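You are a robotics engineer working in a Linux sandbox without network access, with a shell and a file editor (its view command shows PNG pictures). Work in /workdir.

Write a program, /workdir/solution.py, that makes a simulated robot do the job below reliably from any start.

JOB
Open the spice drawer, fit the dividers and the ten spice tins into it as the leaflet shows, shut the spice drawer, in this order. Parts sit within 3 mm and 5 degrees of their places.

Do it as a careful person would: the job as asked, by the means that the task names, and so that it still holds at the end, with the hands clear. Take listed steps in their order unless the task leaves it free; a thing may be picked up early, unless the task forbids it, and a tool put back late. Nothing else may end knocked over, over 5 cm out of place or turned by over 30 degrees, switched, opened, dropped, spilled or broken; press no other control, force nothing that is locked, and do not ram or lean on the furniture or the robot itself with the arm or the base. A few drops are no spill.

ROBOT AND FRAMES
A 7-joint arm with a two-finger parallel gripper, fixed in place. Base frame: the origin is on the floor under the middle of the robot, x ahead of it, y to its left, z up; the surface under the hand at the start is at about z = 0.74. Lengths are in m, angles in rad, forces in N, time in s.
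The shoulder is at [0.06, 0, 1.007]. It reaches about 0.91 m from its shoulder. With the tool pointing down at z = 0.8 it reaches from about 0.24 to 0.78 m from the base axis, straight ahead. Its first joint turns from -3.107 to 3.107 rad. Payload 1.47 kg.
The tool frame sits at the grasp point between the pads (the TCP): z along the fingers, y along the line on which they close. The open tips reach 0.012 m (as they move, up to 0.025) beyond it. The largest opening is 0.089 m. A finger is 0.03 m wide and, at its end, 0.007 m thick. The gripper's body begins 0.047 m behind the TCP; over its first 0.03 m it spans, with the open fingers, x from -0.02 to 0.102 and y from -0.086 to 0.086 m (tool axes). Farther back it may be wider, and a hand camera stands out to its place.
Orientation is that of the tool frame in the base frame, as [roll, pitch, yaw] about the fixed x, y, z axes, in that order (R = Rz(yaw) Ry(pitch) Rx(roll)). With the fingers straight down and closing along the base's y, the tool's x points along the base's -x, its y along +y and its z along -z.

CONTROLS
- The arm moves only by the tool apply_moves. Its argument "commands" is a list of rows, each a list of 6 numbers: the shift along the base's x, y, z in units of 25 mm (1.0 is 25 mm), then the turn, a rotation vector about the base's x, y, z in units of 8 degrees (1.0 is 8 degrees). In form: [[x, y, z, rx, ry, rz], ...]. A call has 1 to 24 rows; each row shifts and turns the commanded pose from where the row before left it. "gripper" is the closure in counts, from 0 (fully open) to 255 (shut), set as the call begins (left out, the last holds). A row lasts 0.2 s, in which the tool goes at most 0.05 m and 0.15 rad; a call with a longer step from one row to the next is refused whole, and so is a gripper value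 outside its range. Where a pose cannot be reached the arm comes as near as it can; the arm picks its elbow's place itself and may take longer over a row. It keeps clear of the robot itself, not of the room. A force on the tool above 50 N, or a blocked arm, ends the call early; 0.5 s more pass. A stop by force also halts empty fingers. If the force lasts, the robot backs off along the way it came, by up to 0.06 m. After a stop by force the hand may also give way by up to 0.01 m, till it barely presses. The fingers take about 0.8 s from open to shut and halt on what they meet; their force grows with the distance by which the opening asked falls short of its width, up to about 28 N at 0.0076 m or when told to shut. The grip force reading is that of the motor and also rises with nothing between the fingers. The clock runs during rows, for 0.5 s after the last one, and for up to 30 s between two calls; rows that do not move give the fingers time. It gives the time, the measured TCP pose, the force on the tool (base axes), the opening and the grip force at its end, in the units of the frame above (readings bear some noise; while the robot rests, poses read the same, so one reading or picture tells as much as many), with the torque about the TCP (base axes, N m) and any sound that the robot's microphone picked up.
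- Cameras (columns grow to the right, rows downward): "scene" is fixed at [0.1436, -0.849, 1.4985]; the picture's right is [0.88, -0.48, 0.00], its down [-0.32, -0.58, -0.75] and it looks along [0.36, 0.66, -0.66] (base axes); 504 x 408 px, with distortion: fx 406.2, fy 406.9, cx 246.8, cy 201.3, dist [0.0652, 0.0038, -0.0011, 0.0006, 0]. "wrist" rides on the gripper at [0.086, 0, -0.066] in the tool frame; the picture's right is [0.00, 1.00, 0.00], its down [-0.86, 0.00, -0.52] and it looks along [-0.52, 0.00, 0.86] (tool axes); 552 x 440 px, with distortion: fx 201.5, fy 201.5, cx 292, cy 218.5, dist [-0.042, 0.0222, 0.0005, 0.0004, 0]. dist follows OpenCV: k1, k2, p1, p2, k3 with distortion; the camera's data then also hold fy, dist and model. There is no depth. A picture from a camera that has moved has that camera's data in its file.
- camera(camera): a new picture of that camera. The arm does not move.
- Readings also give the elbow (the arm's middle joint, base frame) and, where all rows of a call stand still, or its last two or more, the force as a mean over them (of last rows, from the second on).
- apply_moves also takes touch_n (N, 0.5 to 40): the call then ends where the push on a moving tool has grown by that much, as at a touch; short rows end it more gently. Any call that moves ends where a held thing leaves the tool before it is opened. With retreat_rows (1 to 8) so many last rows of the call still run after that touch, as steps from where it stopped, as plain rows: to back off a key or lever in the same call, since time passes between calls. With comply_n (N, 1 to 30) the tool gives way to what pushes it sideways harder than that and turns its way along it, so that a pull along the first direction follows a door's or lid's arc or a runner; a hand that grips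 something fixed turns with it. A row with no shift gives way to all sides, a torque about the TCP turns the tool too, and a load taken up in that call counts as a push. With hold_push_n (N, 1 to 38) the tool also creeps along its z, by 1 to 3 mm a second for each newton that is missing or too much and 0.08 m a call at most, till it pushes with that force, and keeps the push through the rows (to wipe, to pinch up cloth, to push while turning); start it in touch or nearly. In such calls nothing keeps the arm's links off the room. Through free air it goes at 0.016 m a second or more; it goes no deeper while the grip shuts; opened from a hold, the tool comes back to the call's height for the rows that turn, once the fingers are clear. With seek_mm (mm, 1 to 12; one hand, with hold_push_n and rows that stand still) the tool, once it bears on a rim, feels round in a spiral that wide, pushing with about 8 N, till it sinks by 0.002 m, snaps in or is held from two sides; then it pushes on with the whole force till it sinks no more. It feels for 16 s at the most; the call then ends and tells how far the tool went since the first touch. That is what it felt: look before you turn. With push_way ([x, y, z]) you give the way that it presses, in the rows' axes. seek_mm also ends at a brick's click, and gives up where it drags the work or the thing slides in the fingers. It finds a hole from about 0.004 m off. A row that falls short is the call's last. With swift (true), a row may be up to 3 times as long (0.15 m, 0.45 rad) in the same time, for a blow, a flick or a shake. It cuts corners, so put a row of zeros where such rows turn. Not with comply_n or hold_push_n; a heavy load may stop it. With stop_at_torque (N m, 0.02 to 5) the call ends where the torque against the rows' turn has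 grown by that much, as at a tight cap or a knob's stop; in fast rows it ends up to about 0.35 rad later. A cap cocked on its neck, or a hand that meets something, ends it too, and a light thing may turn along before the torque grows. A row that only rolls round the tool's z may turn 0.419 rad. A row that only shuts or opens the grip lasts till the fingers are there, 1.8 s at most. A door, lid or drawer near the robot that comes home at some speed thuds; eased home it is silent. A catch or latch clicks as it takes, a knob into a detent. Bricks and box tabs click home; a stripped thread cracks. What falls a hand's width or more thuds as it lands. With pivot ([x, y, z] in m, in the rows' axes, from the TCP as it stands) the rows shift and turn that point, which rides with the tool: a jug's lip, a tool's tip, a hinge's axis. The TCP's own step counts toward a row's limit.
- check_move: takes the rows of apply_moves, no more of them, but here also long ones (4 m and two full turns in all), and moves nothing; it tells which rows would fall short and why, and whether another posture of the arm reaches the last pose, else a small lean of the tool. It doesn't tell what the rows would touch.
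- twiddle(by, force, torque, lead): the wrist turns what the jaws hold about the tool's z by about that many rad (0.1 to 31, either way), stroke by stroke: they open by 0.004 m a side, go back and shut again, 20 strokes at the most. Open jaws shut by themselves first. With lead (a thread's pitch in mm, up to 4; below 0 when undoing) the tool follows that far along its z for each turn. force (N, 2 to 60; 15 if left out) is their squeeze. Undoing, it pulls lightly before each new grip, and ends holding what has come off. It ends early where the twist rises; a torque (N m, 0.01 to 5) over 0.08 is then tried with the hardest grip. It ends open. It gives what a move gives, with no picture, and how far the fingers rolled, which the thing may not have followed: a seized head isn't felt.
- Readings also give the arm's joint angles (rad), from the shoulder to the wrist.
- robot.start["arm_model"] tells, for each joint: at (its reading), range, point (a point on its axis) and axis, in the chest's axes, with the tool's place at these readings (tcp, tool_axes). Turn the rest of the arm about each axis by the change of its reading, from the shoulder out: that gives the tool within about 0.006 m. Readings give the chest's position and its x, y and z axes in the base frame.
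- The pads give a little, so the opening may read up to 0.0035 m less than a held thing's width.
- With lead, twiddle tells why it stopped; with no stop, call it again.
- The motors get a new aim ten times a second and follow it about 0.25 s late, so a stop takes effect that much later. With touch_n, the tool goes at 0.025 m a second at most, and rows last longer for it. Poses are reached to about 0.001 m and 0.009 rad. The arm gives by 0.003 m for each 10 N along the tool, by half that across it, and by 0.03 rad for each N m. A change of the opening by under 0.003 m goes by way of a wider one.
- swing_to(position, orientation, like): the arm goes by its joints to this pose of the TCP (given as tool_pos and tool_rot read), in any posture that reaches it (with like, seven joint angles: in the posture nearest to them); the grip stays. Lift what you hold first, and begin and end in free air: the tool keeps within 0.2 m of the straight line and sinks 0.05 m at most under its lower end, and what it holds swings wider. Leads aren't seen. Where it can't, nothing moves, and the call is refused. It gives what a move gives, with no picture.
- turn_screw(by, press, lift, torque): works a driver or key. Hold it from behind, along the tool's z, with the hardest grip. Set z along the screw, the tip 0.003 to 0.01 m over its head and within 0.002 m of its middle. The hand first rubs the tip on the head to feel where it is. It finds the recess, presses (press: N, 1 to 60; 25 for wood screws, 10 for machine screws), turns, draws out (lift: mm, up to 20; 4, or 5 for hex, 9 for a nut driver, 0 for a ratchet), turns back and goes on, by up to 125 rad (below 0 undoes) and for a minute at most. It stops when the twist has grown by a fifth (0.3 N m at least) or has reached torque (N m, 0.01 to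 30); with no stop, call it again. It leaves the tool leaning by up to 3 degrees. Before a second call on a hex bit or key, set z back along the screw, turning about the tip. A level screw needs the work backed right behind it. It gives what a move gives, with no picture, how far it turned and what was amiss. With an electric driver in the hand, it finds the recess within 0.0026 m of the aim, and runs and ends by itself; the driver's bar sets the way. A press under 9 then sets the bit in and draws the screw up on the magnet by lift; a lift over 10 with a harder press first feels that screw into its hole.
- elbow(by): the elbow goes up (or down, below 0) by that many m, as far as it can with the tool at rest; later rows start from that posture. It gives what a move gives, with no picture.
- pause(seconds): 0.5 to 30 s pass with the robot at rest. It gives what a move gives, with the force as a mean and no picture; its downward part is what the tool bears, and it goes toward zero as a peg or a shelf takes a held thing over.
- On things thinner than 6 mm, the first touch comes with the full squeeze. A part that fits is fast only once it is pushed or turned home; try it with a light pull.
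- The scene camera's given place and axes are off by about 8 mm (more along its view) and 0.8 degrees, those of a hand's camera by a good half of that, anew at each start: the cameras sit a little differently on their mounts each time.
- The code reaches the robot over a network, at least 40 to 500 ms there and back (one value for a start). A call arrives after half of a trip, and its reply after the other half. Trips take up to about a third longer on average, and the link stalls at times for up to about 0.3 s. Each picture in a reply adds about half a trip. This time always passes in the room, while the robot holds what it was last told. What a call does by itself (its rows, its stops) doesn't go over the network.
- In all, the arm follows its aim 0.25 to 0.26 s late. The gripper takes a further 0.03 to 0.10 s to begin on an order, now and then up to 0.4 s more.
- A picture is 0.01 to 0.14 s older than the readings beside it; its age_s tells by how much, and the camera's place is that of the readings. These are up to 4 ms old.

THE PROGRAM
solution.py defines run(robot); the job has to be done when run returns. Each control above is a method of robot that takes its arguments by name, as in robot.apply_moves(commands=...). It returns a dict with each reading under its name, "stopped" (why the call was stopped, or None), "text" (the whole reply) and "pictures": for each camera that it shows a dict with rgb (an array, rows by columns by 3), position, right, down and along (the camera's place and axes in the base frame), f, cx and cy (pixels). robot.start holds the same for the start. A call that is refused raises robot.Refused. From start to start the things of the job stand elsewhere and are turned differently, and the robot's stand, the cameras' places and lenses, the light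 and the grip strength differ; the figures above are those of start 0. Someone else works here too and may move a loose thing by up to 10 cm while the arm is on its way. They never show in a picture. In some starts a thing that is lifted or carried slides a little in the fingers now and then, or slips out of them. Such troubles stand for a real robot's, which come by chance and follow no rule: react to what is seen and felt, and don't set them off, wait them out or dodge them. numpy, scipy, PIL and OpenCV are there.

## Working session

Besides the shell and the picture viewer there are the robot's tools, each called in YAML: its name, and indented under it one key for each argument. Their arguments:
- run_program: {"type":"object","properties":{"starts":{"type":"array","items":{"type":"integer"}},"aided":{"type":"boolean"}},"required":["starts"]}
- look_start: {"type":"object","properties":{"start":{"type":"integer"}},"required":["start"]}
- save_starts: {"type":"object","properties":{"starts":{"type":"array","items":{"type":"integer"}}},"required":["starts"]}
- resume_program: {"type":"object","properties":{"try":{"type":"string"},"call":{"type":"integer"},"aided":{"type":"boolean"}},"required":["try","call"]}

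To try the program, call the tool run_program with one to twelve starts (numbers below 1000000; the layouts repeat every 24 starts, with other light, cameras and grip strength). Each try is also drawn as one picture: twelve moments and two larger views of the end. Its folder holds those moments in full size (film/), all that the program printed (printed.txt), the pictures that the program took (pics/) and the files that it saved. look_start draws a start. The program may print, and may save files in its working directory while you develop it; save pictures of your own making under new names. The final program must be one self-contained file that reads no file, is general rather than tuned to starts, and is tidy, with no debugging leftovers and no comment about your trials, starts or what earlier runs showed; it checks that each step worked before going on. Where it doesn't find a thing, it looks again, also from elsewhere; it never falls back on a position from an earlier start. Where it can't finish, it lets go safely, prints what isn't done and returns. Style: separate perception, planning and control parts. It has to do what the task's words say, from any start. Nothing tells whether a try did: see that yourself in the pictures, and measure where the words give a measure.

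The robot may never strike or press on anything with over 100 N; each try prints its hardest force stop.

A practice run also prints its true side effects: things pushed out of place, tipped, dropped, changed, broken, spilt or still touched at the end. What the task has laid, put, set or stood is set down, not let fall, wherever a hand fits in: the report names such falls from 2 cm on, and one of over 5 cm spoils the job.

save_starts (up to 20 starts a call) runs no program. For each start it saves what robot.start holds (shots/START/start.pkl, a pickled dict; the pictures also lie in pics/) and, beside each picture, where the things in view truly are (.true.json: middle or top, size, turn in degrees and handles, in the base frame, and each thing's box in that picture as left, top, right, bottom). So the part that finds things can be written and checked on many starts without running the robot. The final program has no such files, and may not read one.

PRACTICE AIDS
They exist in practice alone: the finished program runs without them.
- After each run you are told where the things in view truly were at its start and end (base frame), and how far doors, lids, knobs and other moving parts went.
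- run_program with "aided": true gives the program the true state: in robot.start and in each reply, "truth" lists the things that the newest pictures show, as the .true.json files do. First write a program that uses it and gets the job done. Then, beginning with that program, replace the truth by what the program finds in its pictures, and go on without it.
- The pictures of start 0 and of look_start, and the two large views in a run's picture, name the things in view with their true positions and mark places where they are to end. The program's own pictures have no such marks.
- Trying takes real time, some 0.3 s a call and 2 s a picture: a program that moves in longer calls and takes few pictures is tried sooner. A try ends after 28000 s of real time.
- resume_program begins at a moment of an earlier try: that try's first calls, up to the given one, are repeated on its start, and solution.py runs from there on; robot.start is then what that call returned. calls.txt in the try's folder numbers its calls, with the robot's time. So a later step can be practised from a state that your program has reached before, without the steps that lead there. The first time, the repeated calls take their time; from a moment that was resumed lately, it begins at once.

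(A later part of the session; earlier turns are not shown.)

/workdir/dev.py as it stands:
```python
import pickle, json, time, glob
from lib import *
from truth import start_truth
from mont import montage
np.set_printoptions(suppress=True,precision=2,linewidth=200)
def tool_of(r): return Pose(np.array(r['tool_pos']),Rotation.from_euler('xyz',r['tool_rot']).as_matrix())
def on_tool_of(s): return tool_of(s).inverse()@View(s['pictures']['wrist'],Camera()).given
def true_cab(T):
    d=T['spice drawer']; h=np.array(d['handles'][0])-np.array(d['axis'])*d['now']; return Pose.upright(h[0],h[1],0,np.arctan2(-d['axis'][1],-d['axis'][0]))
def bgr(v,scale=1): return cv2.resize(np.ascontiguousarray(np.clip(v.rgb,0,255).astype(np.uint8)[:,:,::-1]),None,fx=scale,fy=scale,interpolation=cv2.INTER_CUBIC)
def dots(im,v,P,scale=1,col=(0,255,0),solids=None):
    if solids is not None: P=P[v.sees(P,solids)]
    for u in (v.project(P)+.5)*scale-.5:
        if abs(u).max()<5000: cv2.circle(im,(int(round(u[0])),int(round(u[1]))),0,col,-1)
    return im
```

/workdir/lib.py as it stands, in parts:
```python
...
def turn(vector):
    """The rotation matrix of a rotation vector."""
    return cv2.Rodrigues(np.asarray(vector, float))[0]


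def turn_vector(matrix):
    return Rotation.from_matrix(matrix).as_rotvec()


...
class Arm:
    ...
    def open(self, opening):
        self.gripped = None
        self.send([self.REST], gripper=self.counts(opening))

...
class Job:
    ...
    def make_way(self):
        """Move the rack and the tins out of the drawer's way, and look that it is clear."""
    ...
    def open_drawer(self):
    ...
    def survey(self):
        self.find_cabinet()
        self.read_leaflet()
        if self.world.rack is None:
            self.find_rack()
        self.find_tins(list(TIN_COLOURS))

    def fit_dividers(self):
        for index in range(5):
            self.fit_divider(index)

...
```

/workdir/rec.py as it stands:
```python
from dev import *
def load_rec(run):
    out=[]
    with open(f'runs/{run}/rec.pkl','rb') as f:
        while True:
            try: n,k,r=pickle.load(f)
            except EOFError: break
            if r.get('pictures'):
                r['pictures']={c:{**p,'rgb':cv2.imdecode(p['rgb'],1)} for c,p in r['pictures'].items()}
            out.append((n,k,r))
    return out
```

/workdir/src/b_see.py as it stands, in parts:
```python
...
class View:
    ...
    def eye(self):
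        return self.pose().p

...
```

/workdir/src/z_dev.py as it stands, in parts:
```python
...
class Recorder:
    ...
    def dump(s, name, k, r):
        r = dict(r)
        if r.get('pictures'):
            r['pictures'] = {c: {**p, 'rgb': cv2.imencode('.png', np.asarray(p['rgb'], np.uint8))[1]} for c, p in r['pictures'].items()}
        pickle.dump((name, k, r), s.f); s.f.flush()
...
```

View /workdir/m1.png

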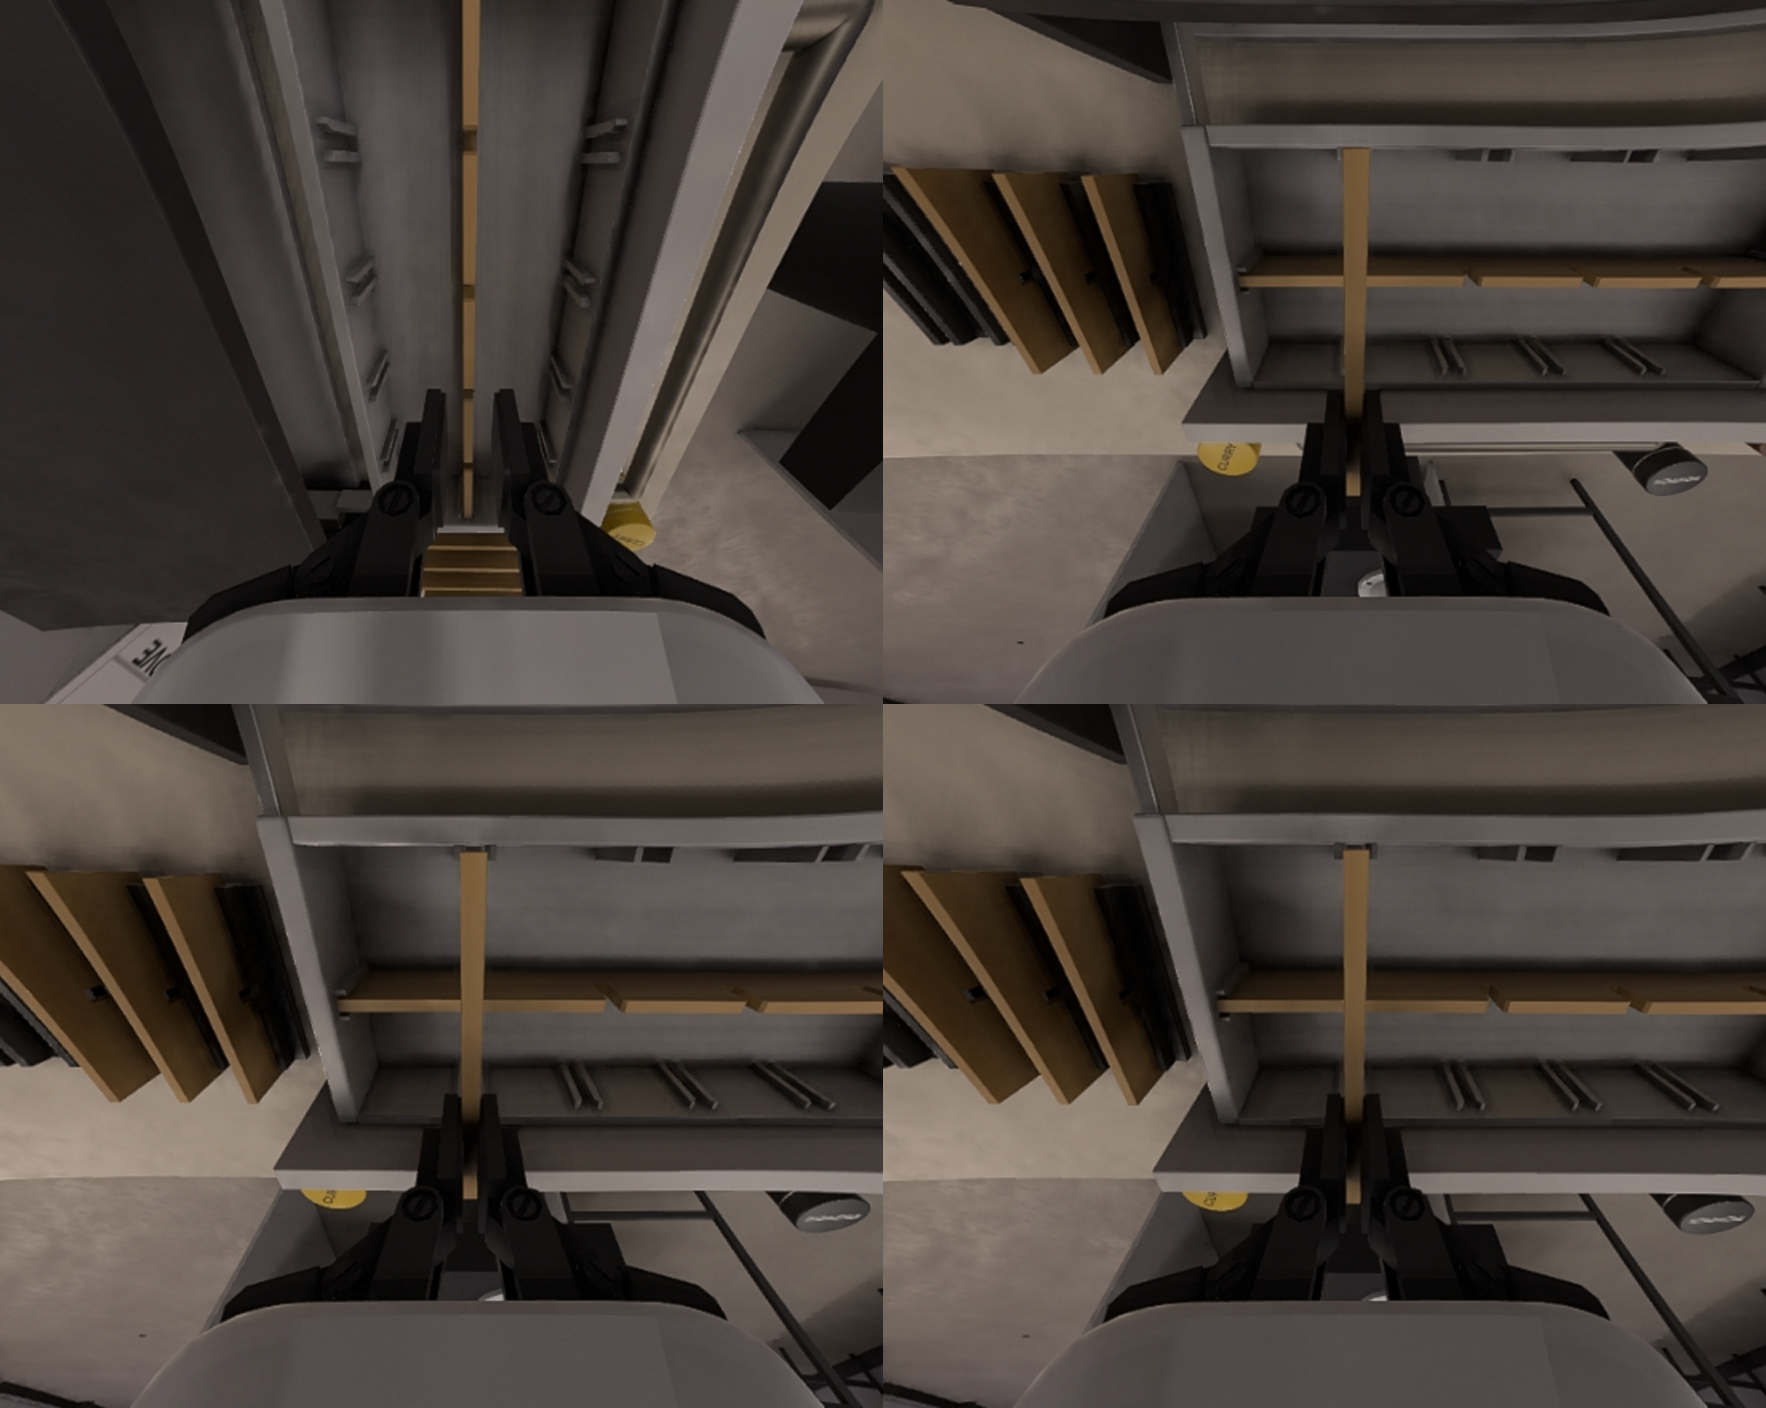

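```bash
cd /workdir && cat > t21.py <<'EOF'
from rec import *
R=load_rec('007_start8')
for i in (65,107,126,141,142,143,148,153,163,164,174,175,176,186,187):
    n,k,r=R[i]
    print(i,{a:(np.round(b,3).tolist()[:3] if a=='commands' else b) for a,b in k.items()},len(k['commands']), r['tool_pos'], r['time'],r['stopped'])
print(R[142][2]['text'])
print(R[142][2].keys())
EOF
python t21.py
```

```text
65 {'commands': [[0.0, 0.0, -0.07, 0.0, 0.0, 0.0], [0.0, 0.0, -0.07, 0.0, 0.0, 0.0], [0.0, 0.0, -0.07, 0.0, 0.0, 0.0]], 'touch_n': 2.5} 5 [0.5263, -0.4799, 0.7993] 142.3 stopped in row 5: the force on the tool changed by as much as was asked; the commanded pose now lies on the row's line, as far along as the tool got
107 {'commands': [[-0.037, -0.001, 0.0, -0.001, 0.002, -0.001], [-0.037, -0.001, 0.0, -0.001, 0.002, -0.001], [-0.037, -0.001, 0.0, -0.001, 0.002, -0.001]], 'touch_n': 5} 13 [0.4282, -0.0197, 0.8063] 238.5 stopped in row 11: the force on the tool changed by as much as was asked; the commanded pose now lies on the row's line, as far along as the tool got
126 {'commands': [[0.002, -0.007, -1.055, 0.009, -0.01, -0.001], [0.002, -0.007, -1.055, 0.009, -0.01, -0.001]], 'touch_n': 4} 2 [0.556, -0.0186, 0.8095] 279.1 stopped in row 2: the force on the tool changed by as much as was asked; the commanded pose now lies on the row's line, as far along as the tool got
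141 {'commands': [[0.006, -0.04, -0.006, 0.021, -0.01, -0.002]]} 1 [0.5236, 0.0772, 0.8593] 303.8 None
142 {'commands': [[-0.007, -0.004, -1.053, 0.011, -0.005, -0.001], [-0.007, -0.004, -1.053, 0.011, -0.005, -0.001]], 'touch_n': 4} 2 [0.5248, 0.077, 0.855] 305.2 stopped in row 1: the force on the tool changed by as much as was asked; the commanded pose now lies on the row's line, as far along as the tool got
143 {'commands': [[0.0, 0.0, 0.366, 0.0, -0.0, 0.0]]} 1 [0.5233, 0.0772, 0.8646] 306.3 None
148 {'commands': [[0.008, -0.001, -1.041, 0.003, 0.019, 0.002], [0.008, -0.001, -1.041, 0.003, 0.019, 0.002]], 'touch_n': 4} 2 [0.5224, 0.077, 0.8558] 311.6 stopped in row 1: the force on the tool changed by as much as was asked; the commanded pose now lies on the row's line, as far along as the tool got
153 {'commands': [[-0.001, 0.01, -1.052, -0.022, -0.014, -0.004], [-0.001, 0.01, -1.052, -0.022, -0.014, -0.004]], 'touch_n': 4} 2 [0.5237, 0.0767, 0.8543] 317.0 stopped in row 1: the force on the tool changed by as much as was asked; the commanded pose now lies on the row's line, as far along as the tool got
163 {'commands': [[0.003, -0.008, -1.031, 0.021, -0.005, -0.0], [0.003, -0.008, -1.031, 0.021, -0.005, -0.0]], 'touch_n': 4} 2 [0.5225, 0.077, 0.8544] 328.7 stopped in row 1: the force on the tool changed by as much as was asked; the commanded pose now lies on the row's line, as far along as the tool got
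164 {'commands': [[0.013, -0.022, -0.759, 0.029, -0.005, -0.001], [0.013, -0.022, -0.759, 0.029, -0.005, -0.001]], 'touch_n': 4} 2 [0.5233, 0.077, 0.853] 330.0 stopped in row 1: the force on the tool changed by as much as was asked; the commanded pose now lies on the row's line, as far along as the tool got
174 {'commands': [[-0.007, -0.001, -1.047, 0.025, -0.003, 0.015], [-0.007, -0.001, -1.047, 0.025, -0.003, 0.015]], 'touch_n': 4} 2 [0.5231, 0.0789, 0.8551] 341.5 stopped in row 1: the force on the tool changed by as much as was asked; the commanded pose now lies on the row's line, as far along as the tool got
175 {'commands': [[0.005, -0.009, -0.803, 0.025, -0.003, 0.015], [0.005, -0.009, -0.803, 0.025, -0.003, 0.015]], 'touch_n': 4} 2 [0.5236, 0.0781, 0.8508] 342.9 stopped in row 1: the force on the tool changed by as much as was asked; the commanded pose now lies on the row's line, as far along as the tool got
176 {'commands': [[-0.01, 0.015, -1.433, 0.05, -0.007, 0.045]], 'touch_n': 4} 1 [0.5237, 0.078, 0.8491] 344.2 stopped in row 1: the force on the tool changed by as much as was asked; the commanded pose now lies on the row's line, as far along as the tool got
186 {'commands': [[0.011, 0.008, -1.017, 0.018, -0.01, 0.022], [0.011, 0.008, -1.017, 0.018, -0.011, 0.022]], 'touch_n': 4} 2 [0.5193, 0.0768, 0.8493] 356.3 stopped in row 1: the force on the tool changed by as much as was asked; the commanded pose now lies on the row's line, as far along as the tool got
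187 {'commands': [[0.013, 0.008, -0.761, -0.004, -0.01, 0.016], [0.013, 0.008, -0.761, -0.004, -0.01, 0.016]], 'touch_n': 4} 2 [0.5197, 0.0765, 0.8492] 357.5 stopped in row 1: the force on the tool changed by as much as was asked; the commanded pose now lies on the row's line, as far along as the tool got
time: 305.2
tool_pos: [0.5248, 0.077, 0.855]
tool_rot: [3.138, 0.016, 0.003]
wrist_force: [2.3, 0.8, -0.1]
wrist_torque: [0.03, -0.06, -0.02]
width: 0.0059
gripper_force: 19.2
joint angles: [-0.752, 0.279, 0.948, 2.171, -0.304, 0.845, 0.384]
elbow: [0.1688, -0.0413, 1.2807]
joints allow a turn about the tool's z of: [2.793, -4.014]
chest position: [0.0002, -0.0, 1.007]
chest axes: [[1.0, 0.0, 0.0], [0.0, 1.0, 0.0], [0.0, 0.0, 1.0]]
stopped in row 1: the force on the tool changed by as much as was asked; the commanded pose now lies on the row's line, as far along as the tool got
dict_keys(['stopped', 'text', 'time', 'tool_pos', 'tool_rot', 'wrist_force', 'wrist_torque', 'width', 'gripper_force', 'joint angles', 'elbow', "joints allow a turn about the tool's z of", 'chest position', 'chest axes', 'stopped in row 1', 'truth', 'pictures'])
```

```bash
cd /workdir && cat > t22.py <<'EOF'
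from rec import *
R=load_rec('007_start8')
prev=tool_of(R[0][2]); res=[]; cum=np.zeros(3); cumr=np.zeros(3)
for i,(n,k,r) in enumerate(R[1:],1):
    if 'tool_pos' not in r: continue
    now=tool_of(r)
    if n=='apply_moves':
        C=np.array(k['commands']); d=C[:,:3].sum(0)*.025
        Rr=np.eye(3)
        for c in C: Rr=turn(c[3:]*np.radians(8))@Rr
        e=(now.p-prev.p-d)*1e3; er=np.degrees(turn_vector(now.R@(Rr@prev.R).T))
        if r['stopped']: cum[:]=0; cumr[:]=0
        else: cum+=e; cumr+=er; res.append((i,*e,*er))
        if i<178: print(i,len(C),f'{np.linalg.norm(d)*1e3:6.1f}',e,'cum',cum,'rot',er,cumr,'T' if 'touch_n' in k else '', 'STOP' if r['stopped'] else '', k.get('gripper',''))
    else: cum[:]=0; cumr[:]=0
    prev=now
EOF
python t22.py
```

```text
1 1    0.0 [ 0.  -0.1  0. ] cum [ 0.  -0.1  0. ] rot [-0. -0.  0.] [-0. -0.  0.]   
3 17  254.7 [-0.7  0.1 -0.5] cum [-0.7  0.1 -0.5] rot [0.11 0.03 0.1 ] [0.11 0.03 0.1 ]   0
5 14  142.8 [ 0.1 -0.7  1. ] cum [-0.6 -0.6  0.5] rot [ 0.21 -0.23  0.  ] [ 0.32 -0.2   0.1 ]   0
7 16  143.4 [-0.2  0.5 -0.3] cum [-0.8 -0.1  0.2] rot [ 0.11 -0.09 -0.27] [ 0.43 -0.29 -0.17]   0
9 5  104.9 [-0.88 -0.1   0.2 ] cum [-1.68 -0.2   0.4 ] rot [ 0.12 -0.21 -0.12] [ 0.55 -0.49 -0.29]   0
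11 14  354.9 [ 0.97 -0.8   0.2 ] cum [-0.71 -1.    0.6 ] rot [0.32 0.12 0.33] [ 0.87 -0.38  0.03]   0
13 9  320.5 [0.51 0.2  0.1 ] cum [-0.2 -0.8  0.7] rot [-0.12  0.38 -0.15] [ 0.75 -0.   -0.12]   0
15 11  121.1 [-0.22 -0.4  -1.1 ] cum [-0.42 -1.2  -0.4 ] rot [-0.06 -0.03  0.17] [ 0.69 -0.03  0.05]   0
17 18  621.1 [ 1.31  0.29 -0.2 ] cum [ 0.89 -0.91 -0.6 ] rot [ 0.32 -0.12  0.02] [ 1.01 -0.15  0.07]   172
19 2   69.8 [-0.42  0.67 -0.3 ] cum [ 0.48 -0.24 -0.9 ] rot [-0.32  0.   -0.03] [ 0.69 -0.14  0.04]   172
20 1   29.7 [1.08 0.07 0.4 ] cum [ 1.56 -0.16 -0.5 ] rot [ 0.09  0.17 -0.03] [0.78 0.03 0.  ] T  
21 1    0.0 [-0.2 -0.1  0.2] cum [ 1.36 -0.26 -0.3 ] rot [0. 0. 0.] [0.78 0.03 0.  ]   255
22 9   82.5 [-1.06 -2.14 -0.1 ] cum [ 0.31 -2.4  -0.4 ] rot [0.   0.   0.05] [0.78 0.03 0.05] T  
23 1    2.4 [0.44 0.46 0.  ] cum [ 0.75 -1.94 -0.4 ] rot [0.   0.   0.05] [0.78 0.03 0.11]   
24 1    0.0 [-0.4  0.8  0.4] cum [ 0.35 -1.14  0.  ] rot [0. 0. 0.] [0.78 0.03 0.11]   172
25 5   99.0 [0.18 0.37 0.2 ] cum [ 0.53 -0.77  0.2 ] rot [ 0.09  0.17 -0.03] [0.88 0.2  0.07]   172
27 12  469.6 [-0.23 -1.33 -0.19] cum [ 0.31 -2.09  0.01] rot [-0.13 -0.38 -0.38] [ 0.75 -0.18 -0.31]   72
29 1   29.8 [-0.73  0.69  0.21] cum [-0.42 -1.4   0.22] rot [-0.03  0.45  0.14] [ 0.72  0.27 -0.17]   72
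30 1   30.2 [ 0.67 -0.81  0.61] cum [ 0.25 -2.22  0.83] rot [-0.19 -0.35  0.13] [ 0.53 -0.09 -0.04] T  
31 1    0.0 [-0.2  0.1  0.1] cum [ 0.05 -2.12  0.93] rot [0. 0. 0.] [ 0.53 -0.09 -0.04]   255
32 6   56.2 [-0.28  0.59 -0.8 ] cum [-0.23 -1.53  0.13] rot [ 0.11 -0.06  0.02] [ 0.63 -0.15 -0.02]   
33 1   19.2 [ 0.32 -0.11 -0.3 ] cum [ 0.09 -1.63 -0.17] rot [ 0.11 -0.06  0.02] [ 0.74 -0.21  0.  ] T  
34 5    8.7 [ 0.4 -0.1  3.8] cum [0. 0. 0.] rot [-0.06 -0.1   0.  ] [0. 0. 0.] T STOP 
35 1    0.0 [0.  0.1 0. ] cum [0.  0.1 0. ] rot [0. 0. 0.] [0. 0. 0.]   100
36 2   60.0 [-0.1  0.1  0.1] cum [-0.1  0.2  0.1] rot [ 0.01  0.13 -0.12] [ 0.01  0.13 -0.12]   
37 9  229.0 [0.65 0.59 0.21] cum [0.55 0.79 0.31] rot [ 0.04  0.17 -0.09] [ 0.04  0.3  -0.21]   72
39 1   30.2 [-0.37 -0.15 -0.79] cum [ 0.18  0.63 -0.48] rot [ 0.04  0.17 -0.09] [ 0.08  0.47 -0.3 ]   72
40 1   29.2 [ 0.53 -0.35  0.41] cum [ 0.71  0.28 -0.07] rot [-0.44 -0.08 -0.03] [-0.36  0.39 -0.33] T  
41 1    0.0 [ 0.   0.5 -0.1] cum [ 0.71  0.78 -0.17] rot [ 0.31 -0.42  0.46] [-0.05 -0.04  0.13]   255
42 11  253.0 [-1.2  -0.86 -0.6 ] cum [-0.49 -0.07 -0.77] rot [-0.05  0.23 -0.28] [-0.09  0.19 -0.16]   
43 1   19.5 [0.7  0.24 0.7 ] cum [ 0.21  0.17 -0.07] rot [-0.04  0.24  0.12] [-0.13  0.43 -0.04] T  
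44 5    9.7 [0.4 0.2 4.1] cum [0. 0. 0.] rot [ 0. -0. -0.] [0. 0. 0.] T STOP 
45 1    0.0 [0. 0. 0.] cum [0. 0. 0.] rot [0. 0. 0.] [0. 0. 0.]   100
46 2   60.0 [-0.8  1.3  0.1] cum [-0.8  1.3  0.1] rot [ 0.09 -0.08  0.  ] [ 0.09 -0.08  0.  ]   
47 11  400.8 [ 1.05 -1.19  0.11] cum [0.25 0.11 0.21] rot [-0.46  0.22 -0.11] [-0.36  0.13 -0.11]   72
49 1   30.2 [ 0.44 -0.43  0.21] cum [ 0.7  -0.32  0.42] rot [ 0.23 -0.04 -0.17] [-0.13  0.1  -0.28]   72
50 1   30.2 [-0.76  0.17 -0.59] cum [-0.06 -0.16 -0.17] rot [ 0.23 -0.04 -0.06] [ 0.1   0.06 -0.34] T  
51 1    0.0 [0.1 0.  0.5] cum [ 0.04 -0.16  0.33] rot [ 0.09 -0.07  0.4 ] [ 0.19 -0.01  0.06]   255
52 11  135.4 [-1.77 -0.01  0.1 ] cum [-1.73 -0.16  0.43] rot [-0.57 -0.06 -0.06] [-0.38 -0.08  0.  ]   
53 1   20.2 [ 1.03  0.89 -0.5 ] cum [-0.7   0.73 -0.07] rot [ 0.1  -0.15 -0.06] [-0.28 -0.23 -0.05] T  
54 5    8.5 [-0.2 -0.3  4. ] cum [0. 0. 0.] rot [ 0. -0. -0.] [0. 0. 0.] T STOP 
55 1    0.0 [0.  0.1 0. ] cum [0.  0.1 0. ] rot [0. 0. 0.] [0. 0. 0.]   100
56 2   60.0 [1.  0.1 1.3] cum [1.  0.2 1.3] rot [ 0.07  0.09 -0.  ] [ 0.07  0.09 -0.  ]   
57 7  230.8 [-0.46 -0.05 -1.82] cum [ 0.54  0.15 -0.52] rot [0.25 0.37 0.24] [0.32 0.46 0.24]   72
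59 1   28.2 [ 0.94 -0.35  2.48] cum [ 1.48 -0.21  1.96] rot [-0.33 -0.19 -0.28] [-0.01  0.26 -0.04]   72
60 1   32.5 [-1.16  0.45 -2.52] cum [ 0.32  0.24 -0.56] rot [ 0.2  -0.08  0.  ] [ 0.19  0.18 -0.04] T  
61 1    2.8 [ 0.34 -0.25  0.18] cum [ 0.65 -0.01 -0.37] rot [ 0.2  -0.08  0.  ] [ 0.4   0.09 -0.04]   
62 1    0.0 [ 0.1 -0.1  0.2] cum [ 0.75 -0.11 -0.17] rot [0. 0. 0.] [ 0.4   0.09 -0.04]   255
63 6   69.1 [0.47 0.23 0.8 ] cum [1.22 0.11 0.63] rot [-0.   -0.   -0.04] [ 0.4   0.09 -0.08]   
64 1   20.8 [-0.83 -0.47 -0.2 ] cum [ 0.38 -0.36  0.43] rot [-0.   -0.   -0.04] [ 0.4   0.09 -0.11] T  
65 5    8.8 [ 0.1 -0.5  3.9] cum [0. 0. 0.] rot [-0. -0. -0.] [0. 0. 0.] T STOP 
66 1    0.0 [-0.5  1.   0.2] cum [-0.5  1.   0.2] rot [0. 0. 0.] [0. 0. 0.]   100
67 2   60.0 [ 1.4  0.1 -0.5] cum [ 0.9  1.1 -0.3] rot [-0. -0. -0.] [-0. -0. -0.]   
68 6  163.5 [ 0.05 -0.2  -0.21] cum [ 0.95  0.9  -0.51] rot [-0.22  0.03 -0.18] [-0.22  0.03 -0.18]   72
70 1   29.8 [0.73 0.94 1.19] cum [1.68 1.84 0.67] rot [-0.22  0.02  0.28] [-0.44  0.05  0.11]   72
71 1   31.2 [-0.07 -0.56 -0.51] cum [1.61 1.29 0.16] rot [ 0.1   0.28 -0.14] [-0.34  0.33 -0.03] T  
72 1    0.0 [0.3 0.6 0.1] cum [1.91 1.89 0.26] rot [ 0.29 -0.35 -0.07] [-0.05 -0.02 -0.1 ]   255
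73 13  190.9 [-1.38 -1.1  -0.2 ] cum [0.53 0.79 0.06] rot [-0.2   0.34  0.15] [-0.25  0.32  0.05]   
74 1   19.9 [-0.68  0.6  -0.4 ] cum [-0.16  1.39 -0.34] rot [ 0.15 -0.06  0.16] [-0.1   0.26  0.21] T  
75 5    8.6 [ 0.4 -0.3  4. ] cum [0. 0. 0.] rot [-0.11 -0.04  0.  ] [0. 0. 0.] T STOP 
76 1    0.0 [-0.1  0.   0. ] cum [-0.1  0.   0. ] rot [0. 0. 0.] [0. 0. 0.]   100
77 2   60.0 [-0.5  0.1  0.4] cum [-0.6  0.1  0.4] rot [-0. -0. -0.] [-0. -0. -0.]   
78 18  319.3 [ 0.97 -0.7  -1.  ] cum [ 0.37 -0.6  -0.6 ] rot [-0.09  0.17 -0.3 ] [-0.09  0.17 -0.3 ]   0
80 9  320.6 [ 0.01  0.4  -0.9 ] cum [ 0.38 -0.2  -1.5 ] rot [ 0.01 -0.15  0.25] [-0.09  0.03 -0.06]   0
82 11  121.6 [0.18 0.1  1.1 ] cum [ 0.55 -0.1  -0.4 ] rot [-0.06 -0.03 -0.12] [-0.14 -0.   -0.17]   0
84 19  353.0 [-1.24  0.49 -0.09] cum [-0.69  0.39 -0.49] rot [-0.04  0.17  0.18] [-0.18  0.17  0.  ]   72
86 1   29.9 [ 0.31 -0.3  -0.29] cum [-0.37  0.09 -0.78] rot [-0.04  0.06  0.06] [-0.22  0.22  0.07]   72
87 1   29.7 [-0.39  0.8   0.11] cum [-0.76  0.89 -0.67] rot [ 0.02  0.   -0.34] [-0.19  0.23 -0.27] T  
88 1    0.0 [ 0.1 -0.7  0.7] cum [-0.66  0.19  0.03] rot [ 0.   -0.11 -0.  ] [-0.19  0.11 -0.27]   255
89 11  106.3 [-0.21 -0.58 -0.3 ] cum [-0.88 -0.4  -0.27] rot [-0.04 -0.18  0.16] [-0.23 -0.07 -0.11]   
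90 1   19.7 [ 0.29  1.02 -0.  ] cum [-0.59  0.62 -0.27] rot [-0.04 -0.18 -0.24] [-0.27 -0.25 -0.35] T  
91 5    9.0 [ 0.3 -0.4  4. ] cum [0. 0. 0.] rot [ 0.03  0.05 -0.  ] [0. 0. 0.] T STOP 
92 1    0.0 [0. 0. 0.] cum [0. 0. 0.] rot [0. 0. 0.] [0. 0. 0.]   100
93 2   60.0 [-0.9  0.9 -0.5] cum [-0.9  0.9 -0.5] rot [-0.03 -0.05  0.11] [-0.03 -0.05  0.11]   
94 11  233.5 [1.47 0.3  0.3 ] cum [ 0.57  1.2  -0.2 ] rot [-0.32  0.28  0.21] [-0.35  0.24  0.33]   0
96 9  321.6 [-0.39 -1.    0.2 ] cum [ 0.18  0.2  -0.  ] rot [ 0.15 -0.33 -0.04] [-0.2  -0.09  0.29]   0
98 11  122.2 [ 0.48  0.6  -0.5 ] cum [ 0.65  0.8  -0.5 ] rot [ 0.06  0.08 -0.02] [-0.14 -0.01  0.27]   0
100 24  350.4 [-0.46  0.48 -0.4 ] cum [ 0.19  1.28 -0.9 ] rot [-0.11  0.31  0.01] [-0.25  0.3   0.28]   152
101 5  105.3 [-0.09 -1.47  0.5 ] cum [ 0.1  -0.19 -0.4 ] rot [ 0.15 -0.1  -0.29] [-0.1   0.2  -0.01]   152
102 2   60.1 [0.85 2.41 0.1 ] cum [ 0.94  2.23 -0.31] rot [-0.12  0.19  0.22] [-0.22  0.4   0.21]   152
103 1    2.6 [-0.95 -1.19 -0.9 ] cum [-0.01  1.04 -1.21] rot [ 0.23 -0.32  0.22] [0.01 0.08 0.44]   
104 1   29.1 [0.85 0.41 1.  ] cum [ 0.83  1.46 -0.21] rot [-0.11  0.2  -0.41] [-0.1   0.27  0.03] T  
105 1    0.0 [-0.8 -0.1  0.1] cum [ 0.03  1.36 -0.11] rot [0.   0.11 0.11] [-0.1   0.39  0.14]   255
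106 5  167.0 [-0.    0.35  0.  ] cum [ 0.03  1.71 -0.11] rot [ 0.11 -0.23  0.11] [0.01 0.16 0.26] T  
107 13   12.0 [4.2  0.29 0.  ] cum [0. 0. 0.] rot [ 0.11 -0.23  0.11] [0. 0. 0.] T STOP 
108 1    0.0 [ 0.  -0.1  0. ] cum [ 0.  -0.1  0. ] rot [-0.11  0.11 -0.  ] [-0.11  0.11 -0.  ]   152
109 2   90.0 [-0.5  0.7  0.1] cum [-0.5  0.6  0.1] rot [-0.   -0.11 -0.11] [-0.11 -0.   -0.11]   
110 8  121.2 [ 0.37 -0.87 -0.6 ] cum [-0.13 -0.27 -0.5 ] rot [ 0.   -0.09 -0.01] [-0.11 -0.09 -0.12]   0
112 14   38.2 [0.36 1.1  0.4 ] cum [ 0.23  0.83 -0.1 ] rot [0.09 0.11 0.1 ] [-0.02  0.02 -0.02]   0
114 16   36.2 [-0.14 -0.37 -0.5 ] cum [ 0.1   0.47 -0.6 ] rot [ 0.   -0.09  0.03] [-0.02 -0.07  0.01]   0
116 15  376.2 [-0.07 -0.07  0.93] cum [0.03 0.39 0.33] rot [-0.03  0.11 -0.33] [-0.06  0.05 -0.33]   175
118 1   30.9 [-0.72  0.76  0.33] cum [-0.69  1.15  0.66] rot [0.09 0.11 0.39] [0.04 0.16 0.06]   175
119 1   30.3 [-0.12 -0.84 -0.67] cum [-0.81  0.3  -0.02] rot [-0.03  0.11 -0.18] [ 0.    0.28 -0.12] T  
120 1    0.0 [ 0.  -0.1 -0.1] cum [-0.81  0.2  -0.12] rot [ 0.13 -0.   -0.  ] [ 0.13  0.28 -0.12]   255
121 3   25.0 [-0.2  0.2 -0. ] cum [-1.01  0.4  -0.12] rot [ 0.  0. -0.] [ 0.13  0.28 -0.12]   
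122 18  401.7 [0.05 0.79 0.4 ] cum [-0.96  1.2   0.28] rot [-0.    0.18 -0.09] [ 0.13  0.46 -0.21]   
124 1   29.7 [ 0.19 -0.03 -0.76] cum [-0.77  1.17 -0.47] rot [-0.14  0.16  0.02] [-0.02  0.62 -0.19] T  
125 1    4.2 [-0.11  0.37  0.24] cum [-0.88  1.55 -0.23] rot [-0.14  0.16  0.02] [-0.16  0.78 -0.17]   
126 2   52.7 [ 0.89 -0.53  2.34] cum [0. 0. 0.] rot [ 0.09 -0.42 -0.09] [0. 0. 0.] T STOP 
127 1    0.0 [-0.1  0.   0. ] cum [-0.1  0.   0. ] rot [0. 0. 0.] [0. 0. 0.]   203
128 2   70.0 [-0.6  0.   0.7] cum [-0.7  0.   0.7] rot [ 0.   -0.11  0.12] [ 0.   -0.11  0.12]   
130 14  355.9 [-0.06 -0.73  0.13] cum [-0.76 -0.73  0.83] rot [-0.2   0.17 -0.06] [-0.2   0.06  0.06]   175
132 1   30.1 [-0.27 -0.33 -0.87] cum [-1.03 -1.07 -0.04] rot [ 0.03 -0.23  0.29] [-0.17 -0.17  0.34]   175
133 1   29.1 [-0.37  0.57  0.33] cum [-1.4  -0.5   0.28] rot [-0.04 -0.17 -0.23] [-0.21 -0.34  0.12] T  
134 1    0.0 [0.2 0.  0.2] cum [-1.2  -0.5   0.48] rot [0. 0. 0.] [-0.21 -0.34  0.12]   255
135 3   25.0 [ 0.4 -0.1  0.3] cum [-0.8  -0.6   0.78] rot [0.06 0.17 0.  ] [-0.15 -0.17  0.12]   
136 14  267.8 [-0.37 -0.53 -0.9 ] cum [-1.17 -1.13 -0.12] rot [-0.06  0.17 -0.08] [-0.21  0.    0.04]   
138 1   30.2 [ 0.34  0.31 -0.14] cum [-0.83 -0.82 -0.25] rot [ 0.13 -0.32  0.01] [-0.08 -0.32  0.05] T  
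139 1    4.9 [-0.36 -0.59  0.16] cum [-1.19 -1.41 -0.09] rot [-0.17  0.08  0.02] [-0.25 -0.23  0.06]   
140 1    0.7 [-0.16  1.01  0.16] cum [-1.35 -0.4   0.07] rot [-0.17  0.08  0.02] [-0.42 -0.15  0.08]   
141 1    1.0 [0.34 0.21 0.16] cum [-1.01 -0.19  0.23] rot [-0.17  0.08  0.02] [-0.59 -0.06  0.1 ]   
142 2   52.7 [ 1.54  0.01 48.36] cum [0. 0. 0.] rot [-0.17 -0.09  0.02] [0. 0. 0.] T STOP 
143 1    9.1 [-1.5   0.2   0.46] cum [-1.5   0.2   0.46] rot [ 0.47  0.29 -0.07] [ 0.47  0.29 -0.07]   
145 1    1.2 [ 0.18 -0.25 -0.04] cum [-1.32 -0.05  0.42] rot [-0.17 -0.42 -0.03] [ 0.3  -0.13 -0.1 ] T  
146 1    5.0 [-0.12 -0.15 -0.34] cum [-1.43 -0.2   0.07] rot [0.07 0.32 0.08] [ 0.37  0.19 -0.02]   
147 1    0.4 [-0.42  0.05 -0.44] cum [-1.85 -0.15 -0.37] rot [-0.05 -0.31 -0.03] [ 0.32 -0.12 -0.05]   
148 2   52.1 [ 0.28 -0.05 48.76] cum [0. 0. 0.] rot [-0.05 -0.31 -0.03] [0. 0. 0.] T STOP 
149 1    8.7 [-0.6   0.1   0.46] cum [-0.6   0.1   0.46] rot [-0.  0.  0.] [-0.  0.  0.]   
151 1    3.1 [0.34 0.18 0.78] cum [-0.26  0.28  1.24] rot [-0.06 -0.01  0.01] [-0.06 -0.01  0.01] T  
152 1    5.8 [ 0.04 -0.52  0.08] cum [-0.23 -0.24  1.32] rot [0.35 0.22 0.06] [0.28 0.2  0.07]   
153 2   52.6 [ 0.04 -0.22 49.28] cum [0. 0. 0.] rot [0.35 0.22 0.06] [0. 0. 0.] T STOP 
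154 1    8.2 [-0.5  -0.5   0.28] cum [-0.5  -0.5   0.28] rot [ 0.    0.   -0.11] [ 0.    0.   -0.11]   
156 1   11.1 [0.33 0.38 0.17] cum [-0.17 -0.12  0.45] rot [-0.17  0.07  0.06] [-0.17  0.07 -0.05] T  
157 1    5.2 [-0.87 -0.12  0.07] cum [-1.04 -0.24  0.52] rot [-0.17  0.19  0.06] [-0.34  0.26  0.01]   
158 1    0.9 [ 0.83 -0.32  0.27] cum [-0.21 -0.56  0.79] rot [ 0.13 -0.33  0.05] [-0.22 -0.07  0.06]   
159 1    0.9 [ 0.53  0.08 -0.43] cum [ 0.32 -0.48  0.36] rot [-0.17  0.07  0.  ] [-0.39  0.01  0.06]   
160 1    0.7 [-0.47 -0.52 -0.73] cum [-0.16 -1.   -0.38] rot [-0.17  0.07  0.12] [-0.56  0.08  0.18]   
161 1    1.0 [ 0.33 -0.02  0.47] cum [ 0.17 -1.02  0.09] rot [0.53 0.02 0.04] [-0.03  0.1   0.22]   
162 1    0.6 [-0.17  0.38 -0.93] cum [ 0.   -0.64 -0.84] rot [-0.34  0.07  0.01] [-0.38  0.17  0.22]   
163 2   51.6 [-0.67  1.08 37.97] cum [0. 0. 0.] rot [-0.46  0.07  0.01] [0. 0. 0.] T STOP 
164 2   38.0 [ 0.13  1.08 36.57] cum [0. 0. 0.] rot [-0.23 -0.04  0.  ] [0. 0. 0.] T STOP 
165 3   20.9 [ 0.2  -0.9  -0.23] cum [ 0.2  -0.9  -0.23] rot [-0.  0. -0.] [-0.  0. -0.]   
167 1    2.7 [-0.66  0.03  0.53] cum [-0.46 -0.87  0.3 ] rot [-0.   -0.12  0.03] [-0.   -0.12  0.03] T  
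168 1    5.6 [0.64 0.33 0.23] cum [ 0.18 -0.55  0.54] rot [-0.06 -0.23  0.03] [-0.06 -0.35  0.07]   
169 1    0.8 [-0.26  0.23  0.13] cum [-0.08 -0.32  0.67] rot [ 0.12  0.34 -0.26] [ 0.06 -0.01 -0.19]   
170 1    0.4 [ 1.24 -0.57  0.13] cum [ 1.16 -0.89  0.8 ] rot [-0.    0.34 -0.25] [ 0.06  0.33 -0.44]   
171 1    1.4 [-1.06  0.23  0.13] cum [ 0.1  -0.67  0.94] rot [-0.06 -0.41  0.26] [ 0.01 -0.08 -0.18]   
172 1    1.1 [ 0.44  0.13 -0.27] cum [ 0.54 -0.54  0.67] rot [ 0.47 -0.06  0.19] [ 0.47 -0.14  0.02]   
173 1    0.5 [ 0.34  0.03 -0.17] cum [ 0.88 -0.52  0.51] rot [-0.4   0.05 -0.24] [ 0.07 -0.09 -0.23]   
174 2   52.3 [-0.26  0.43 40.13] cum [0. 0. 0.] rot [-0.4   0.05 -0.24] [0. 0. 0.] T STOP 
175 2   40.1 [ 0.24 -0.37 35.83] cum [0. 0. 0.] rot [-0.4   0.05 -0.36] [0. 0. 0.] T STOP 
176 1   35.8 [ 0.34 -0.47 34.13] cum [0. 0. 0.] rot [-0.34  0.05 -0.24] [0. 0. 0.] T STOP 
177 3   23.4 [-0.3   1.1   0.33] cum [-0.3   1.1   0.33] rot [-0.06 -0.29  0.  ] [-0.06 -0.29  0.  ]   
```

```bash
cd /workdir && sed -n '1,6p;112,140p' runs/007_start8/calls.txt | cut -c1-160; cat build.sh; diff runs/007_start8/solution.py solution.py && echo same; ls runs; cat runs/007_start8/pics/199_wrist.json | head -30; ls runs/007_start8/film
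```

```text
1 3.9 s apply_moves
2 8.0 s swing_to
3 12.5 s apply_moves
4 12.8 s camera
5 16.8 s apply_moves
6 17.1 s camera
112 248.8 s apply_moves
113 249.1 s camera
114 253.4 s apply_moves
115 253.8 s camera
116 259.5 s apply_moves
117 259.9 s camera
118 262.1 s apply_moves
119 264.3 s apply_moves
120 265.8 s apply_moves
121 267.2 s apply_moves
122 271.7 s apply_moves
123 272.1 s camera
124 274.6 s apply_moves
125 275.8 s apply_moves
126 279.1 s apply_moves
127 280.4 s apply_moves
128 281.7 s apply_moves
129 282.1 s camera
130 286.1 s apply_moves
131 286.5 s camera
132 288.8 s apply_moves
133 290.8 s apply_moves
134 292.3 s apply_moves
135 293.8 s apply_moves
136 297.6 s apply_moves
137 298.0 s camera
138 300.6 s apply_moves
139 301.6 s apply_moves
140 302.7 s apply_moves
#!/bin/bash
cd /workdir
cat src/a_base.py src/b_see.py src/c_plan.py src/d_control.py src/e_job.py > lib.py
if [ "$1" = final ]; then cp lib.py solution.py; else cat lib.py src/z_dev.py > solution.py; fi
python -c "import lib" && (python -m pyflakes lib.py 2>/dev/null; true)
same
003_start0
004_start22
005_start22
006_start22
007_start8
{"position": [0.6115, 0.0771, 0.939], "right": [0.0011, -1.0, 0.0055], "down": [-0.8411, 0.002, 0.5409], "along": [-0.5409, -0.0052, -0.8411], "f": 201.5, "cx": 292.0, "cy": 218.5, "fy": 201.5, "dist": [-0.042, 0.0222, 0.0005, 0.0004, 0], "model": "radial", "age_s": 0.026}00_0s.png
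01_25s.png
02_59s.png
03_81s.png
04_105s.png
05_124s.png
06_159s.png
07_195s.png
08_249s.png
09_298s.png
10_370s.png
11_413s.png
```

```bash
cd /workdir && cat > replay007.py <<'EOF'
from rec import *
import lib
R=load_rec('007_start8')
class Done(Exception): pass
class Fake:
    Refused=KeyError
    def __init__(s,N): s.start=R[0][2]; s.n=0; s.N=N
    def __getattr__(s,name):
        def call(**k):
            if s.n>=s.N: raise Done
            s.n+=1; assert R[s.n][0]==name,(s.n,name); return R[s.n][2]
        return call
f=Fake(129); job=Job(f)
try:
    job.survey(); job.make_way(); job.open_drawer(); job.fit_dividers()
except Done: pass
def plain(x):
    if isinstance(x,Pose): return ('Pose',x.p,x.R)
    if isinstance(x,dict): return {k:plain(v) for k,v in x.items()}
    return x
st=dict(world=plain(vars(job.world)),plan=job.plan,rack_home=plain(job.rack_home),error=job.arm.camera.error,on_tool=plain(job.arm.on_tool))
print(st['world']['fitted'],st['world']['racked'],st['world']['slide'],st['error'])
pickle.dump(st,open('runs/007_start8/state_129.pkl','wb'))
EOF
time python replay007.py
```

```text
{0} {0: 0.121, 1: 0.121, 2: 0.121, 3: 0.121} 0.1758871904225561 [-0.   -0.   -0.01 -0.    0.01 -0.  ]
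real	0m34.484s
user	0m34.865s
sys	0m0.993s
```

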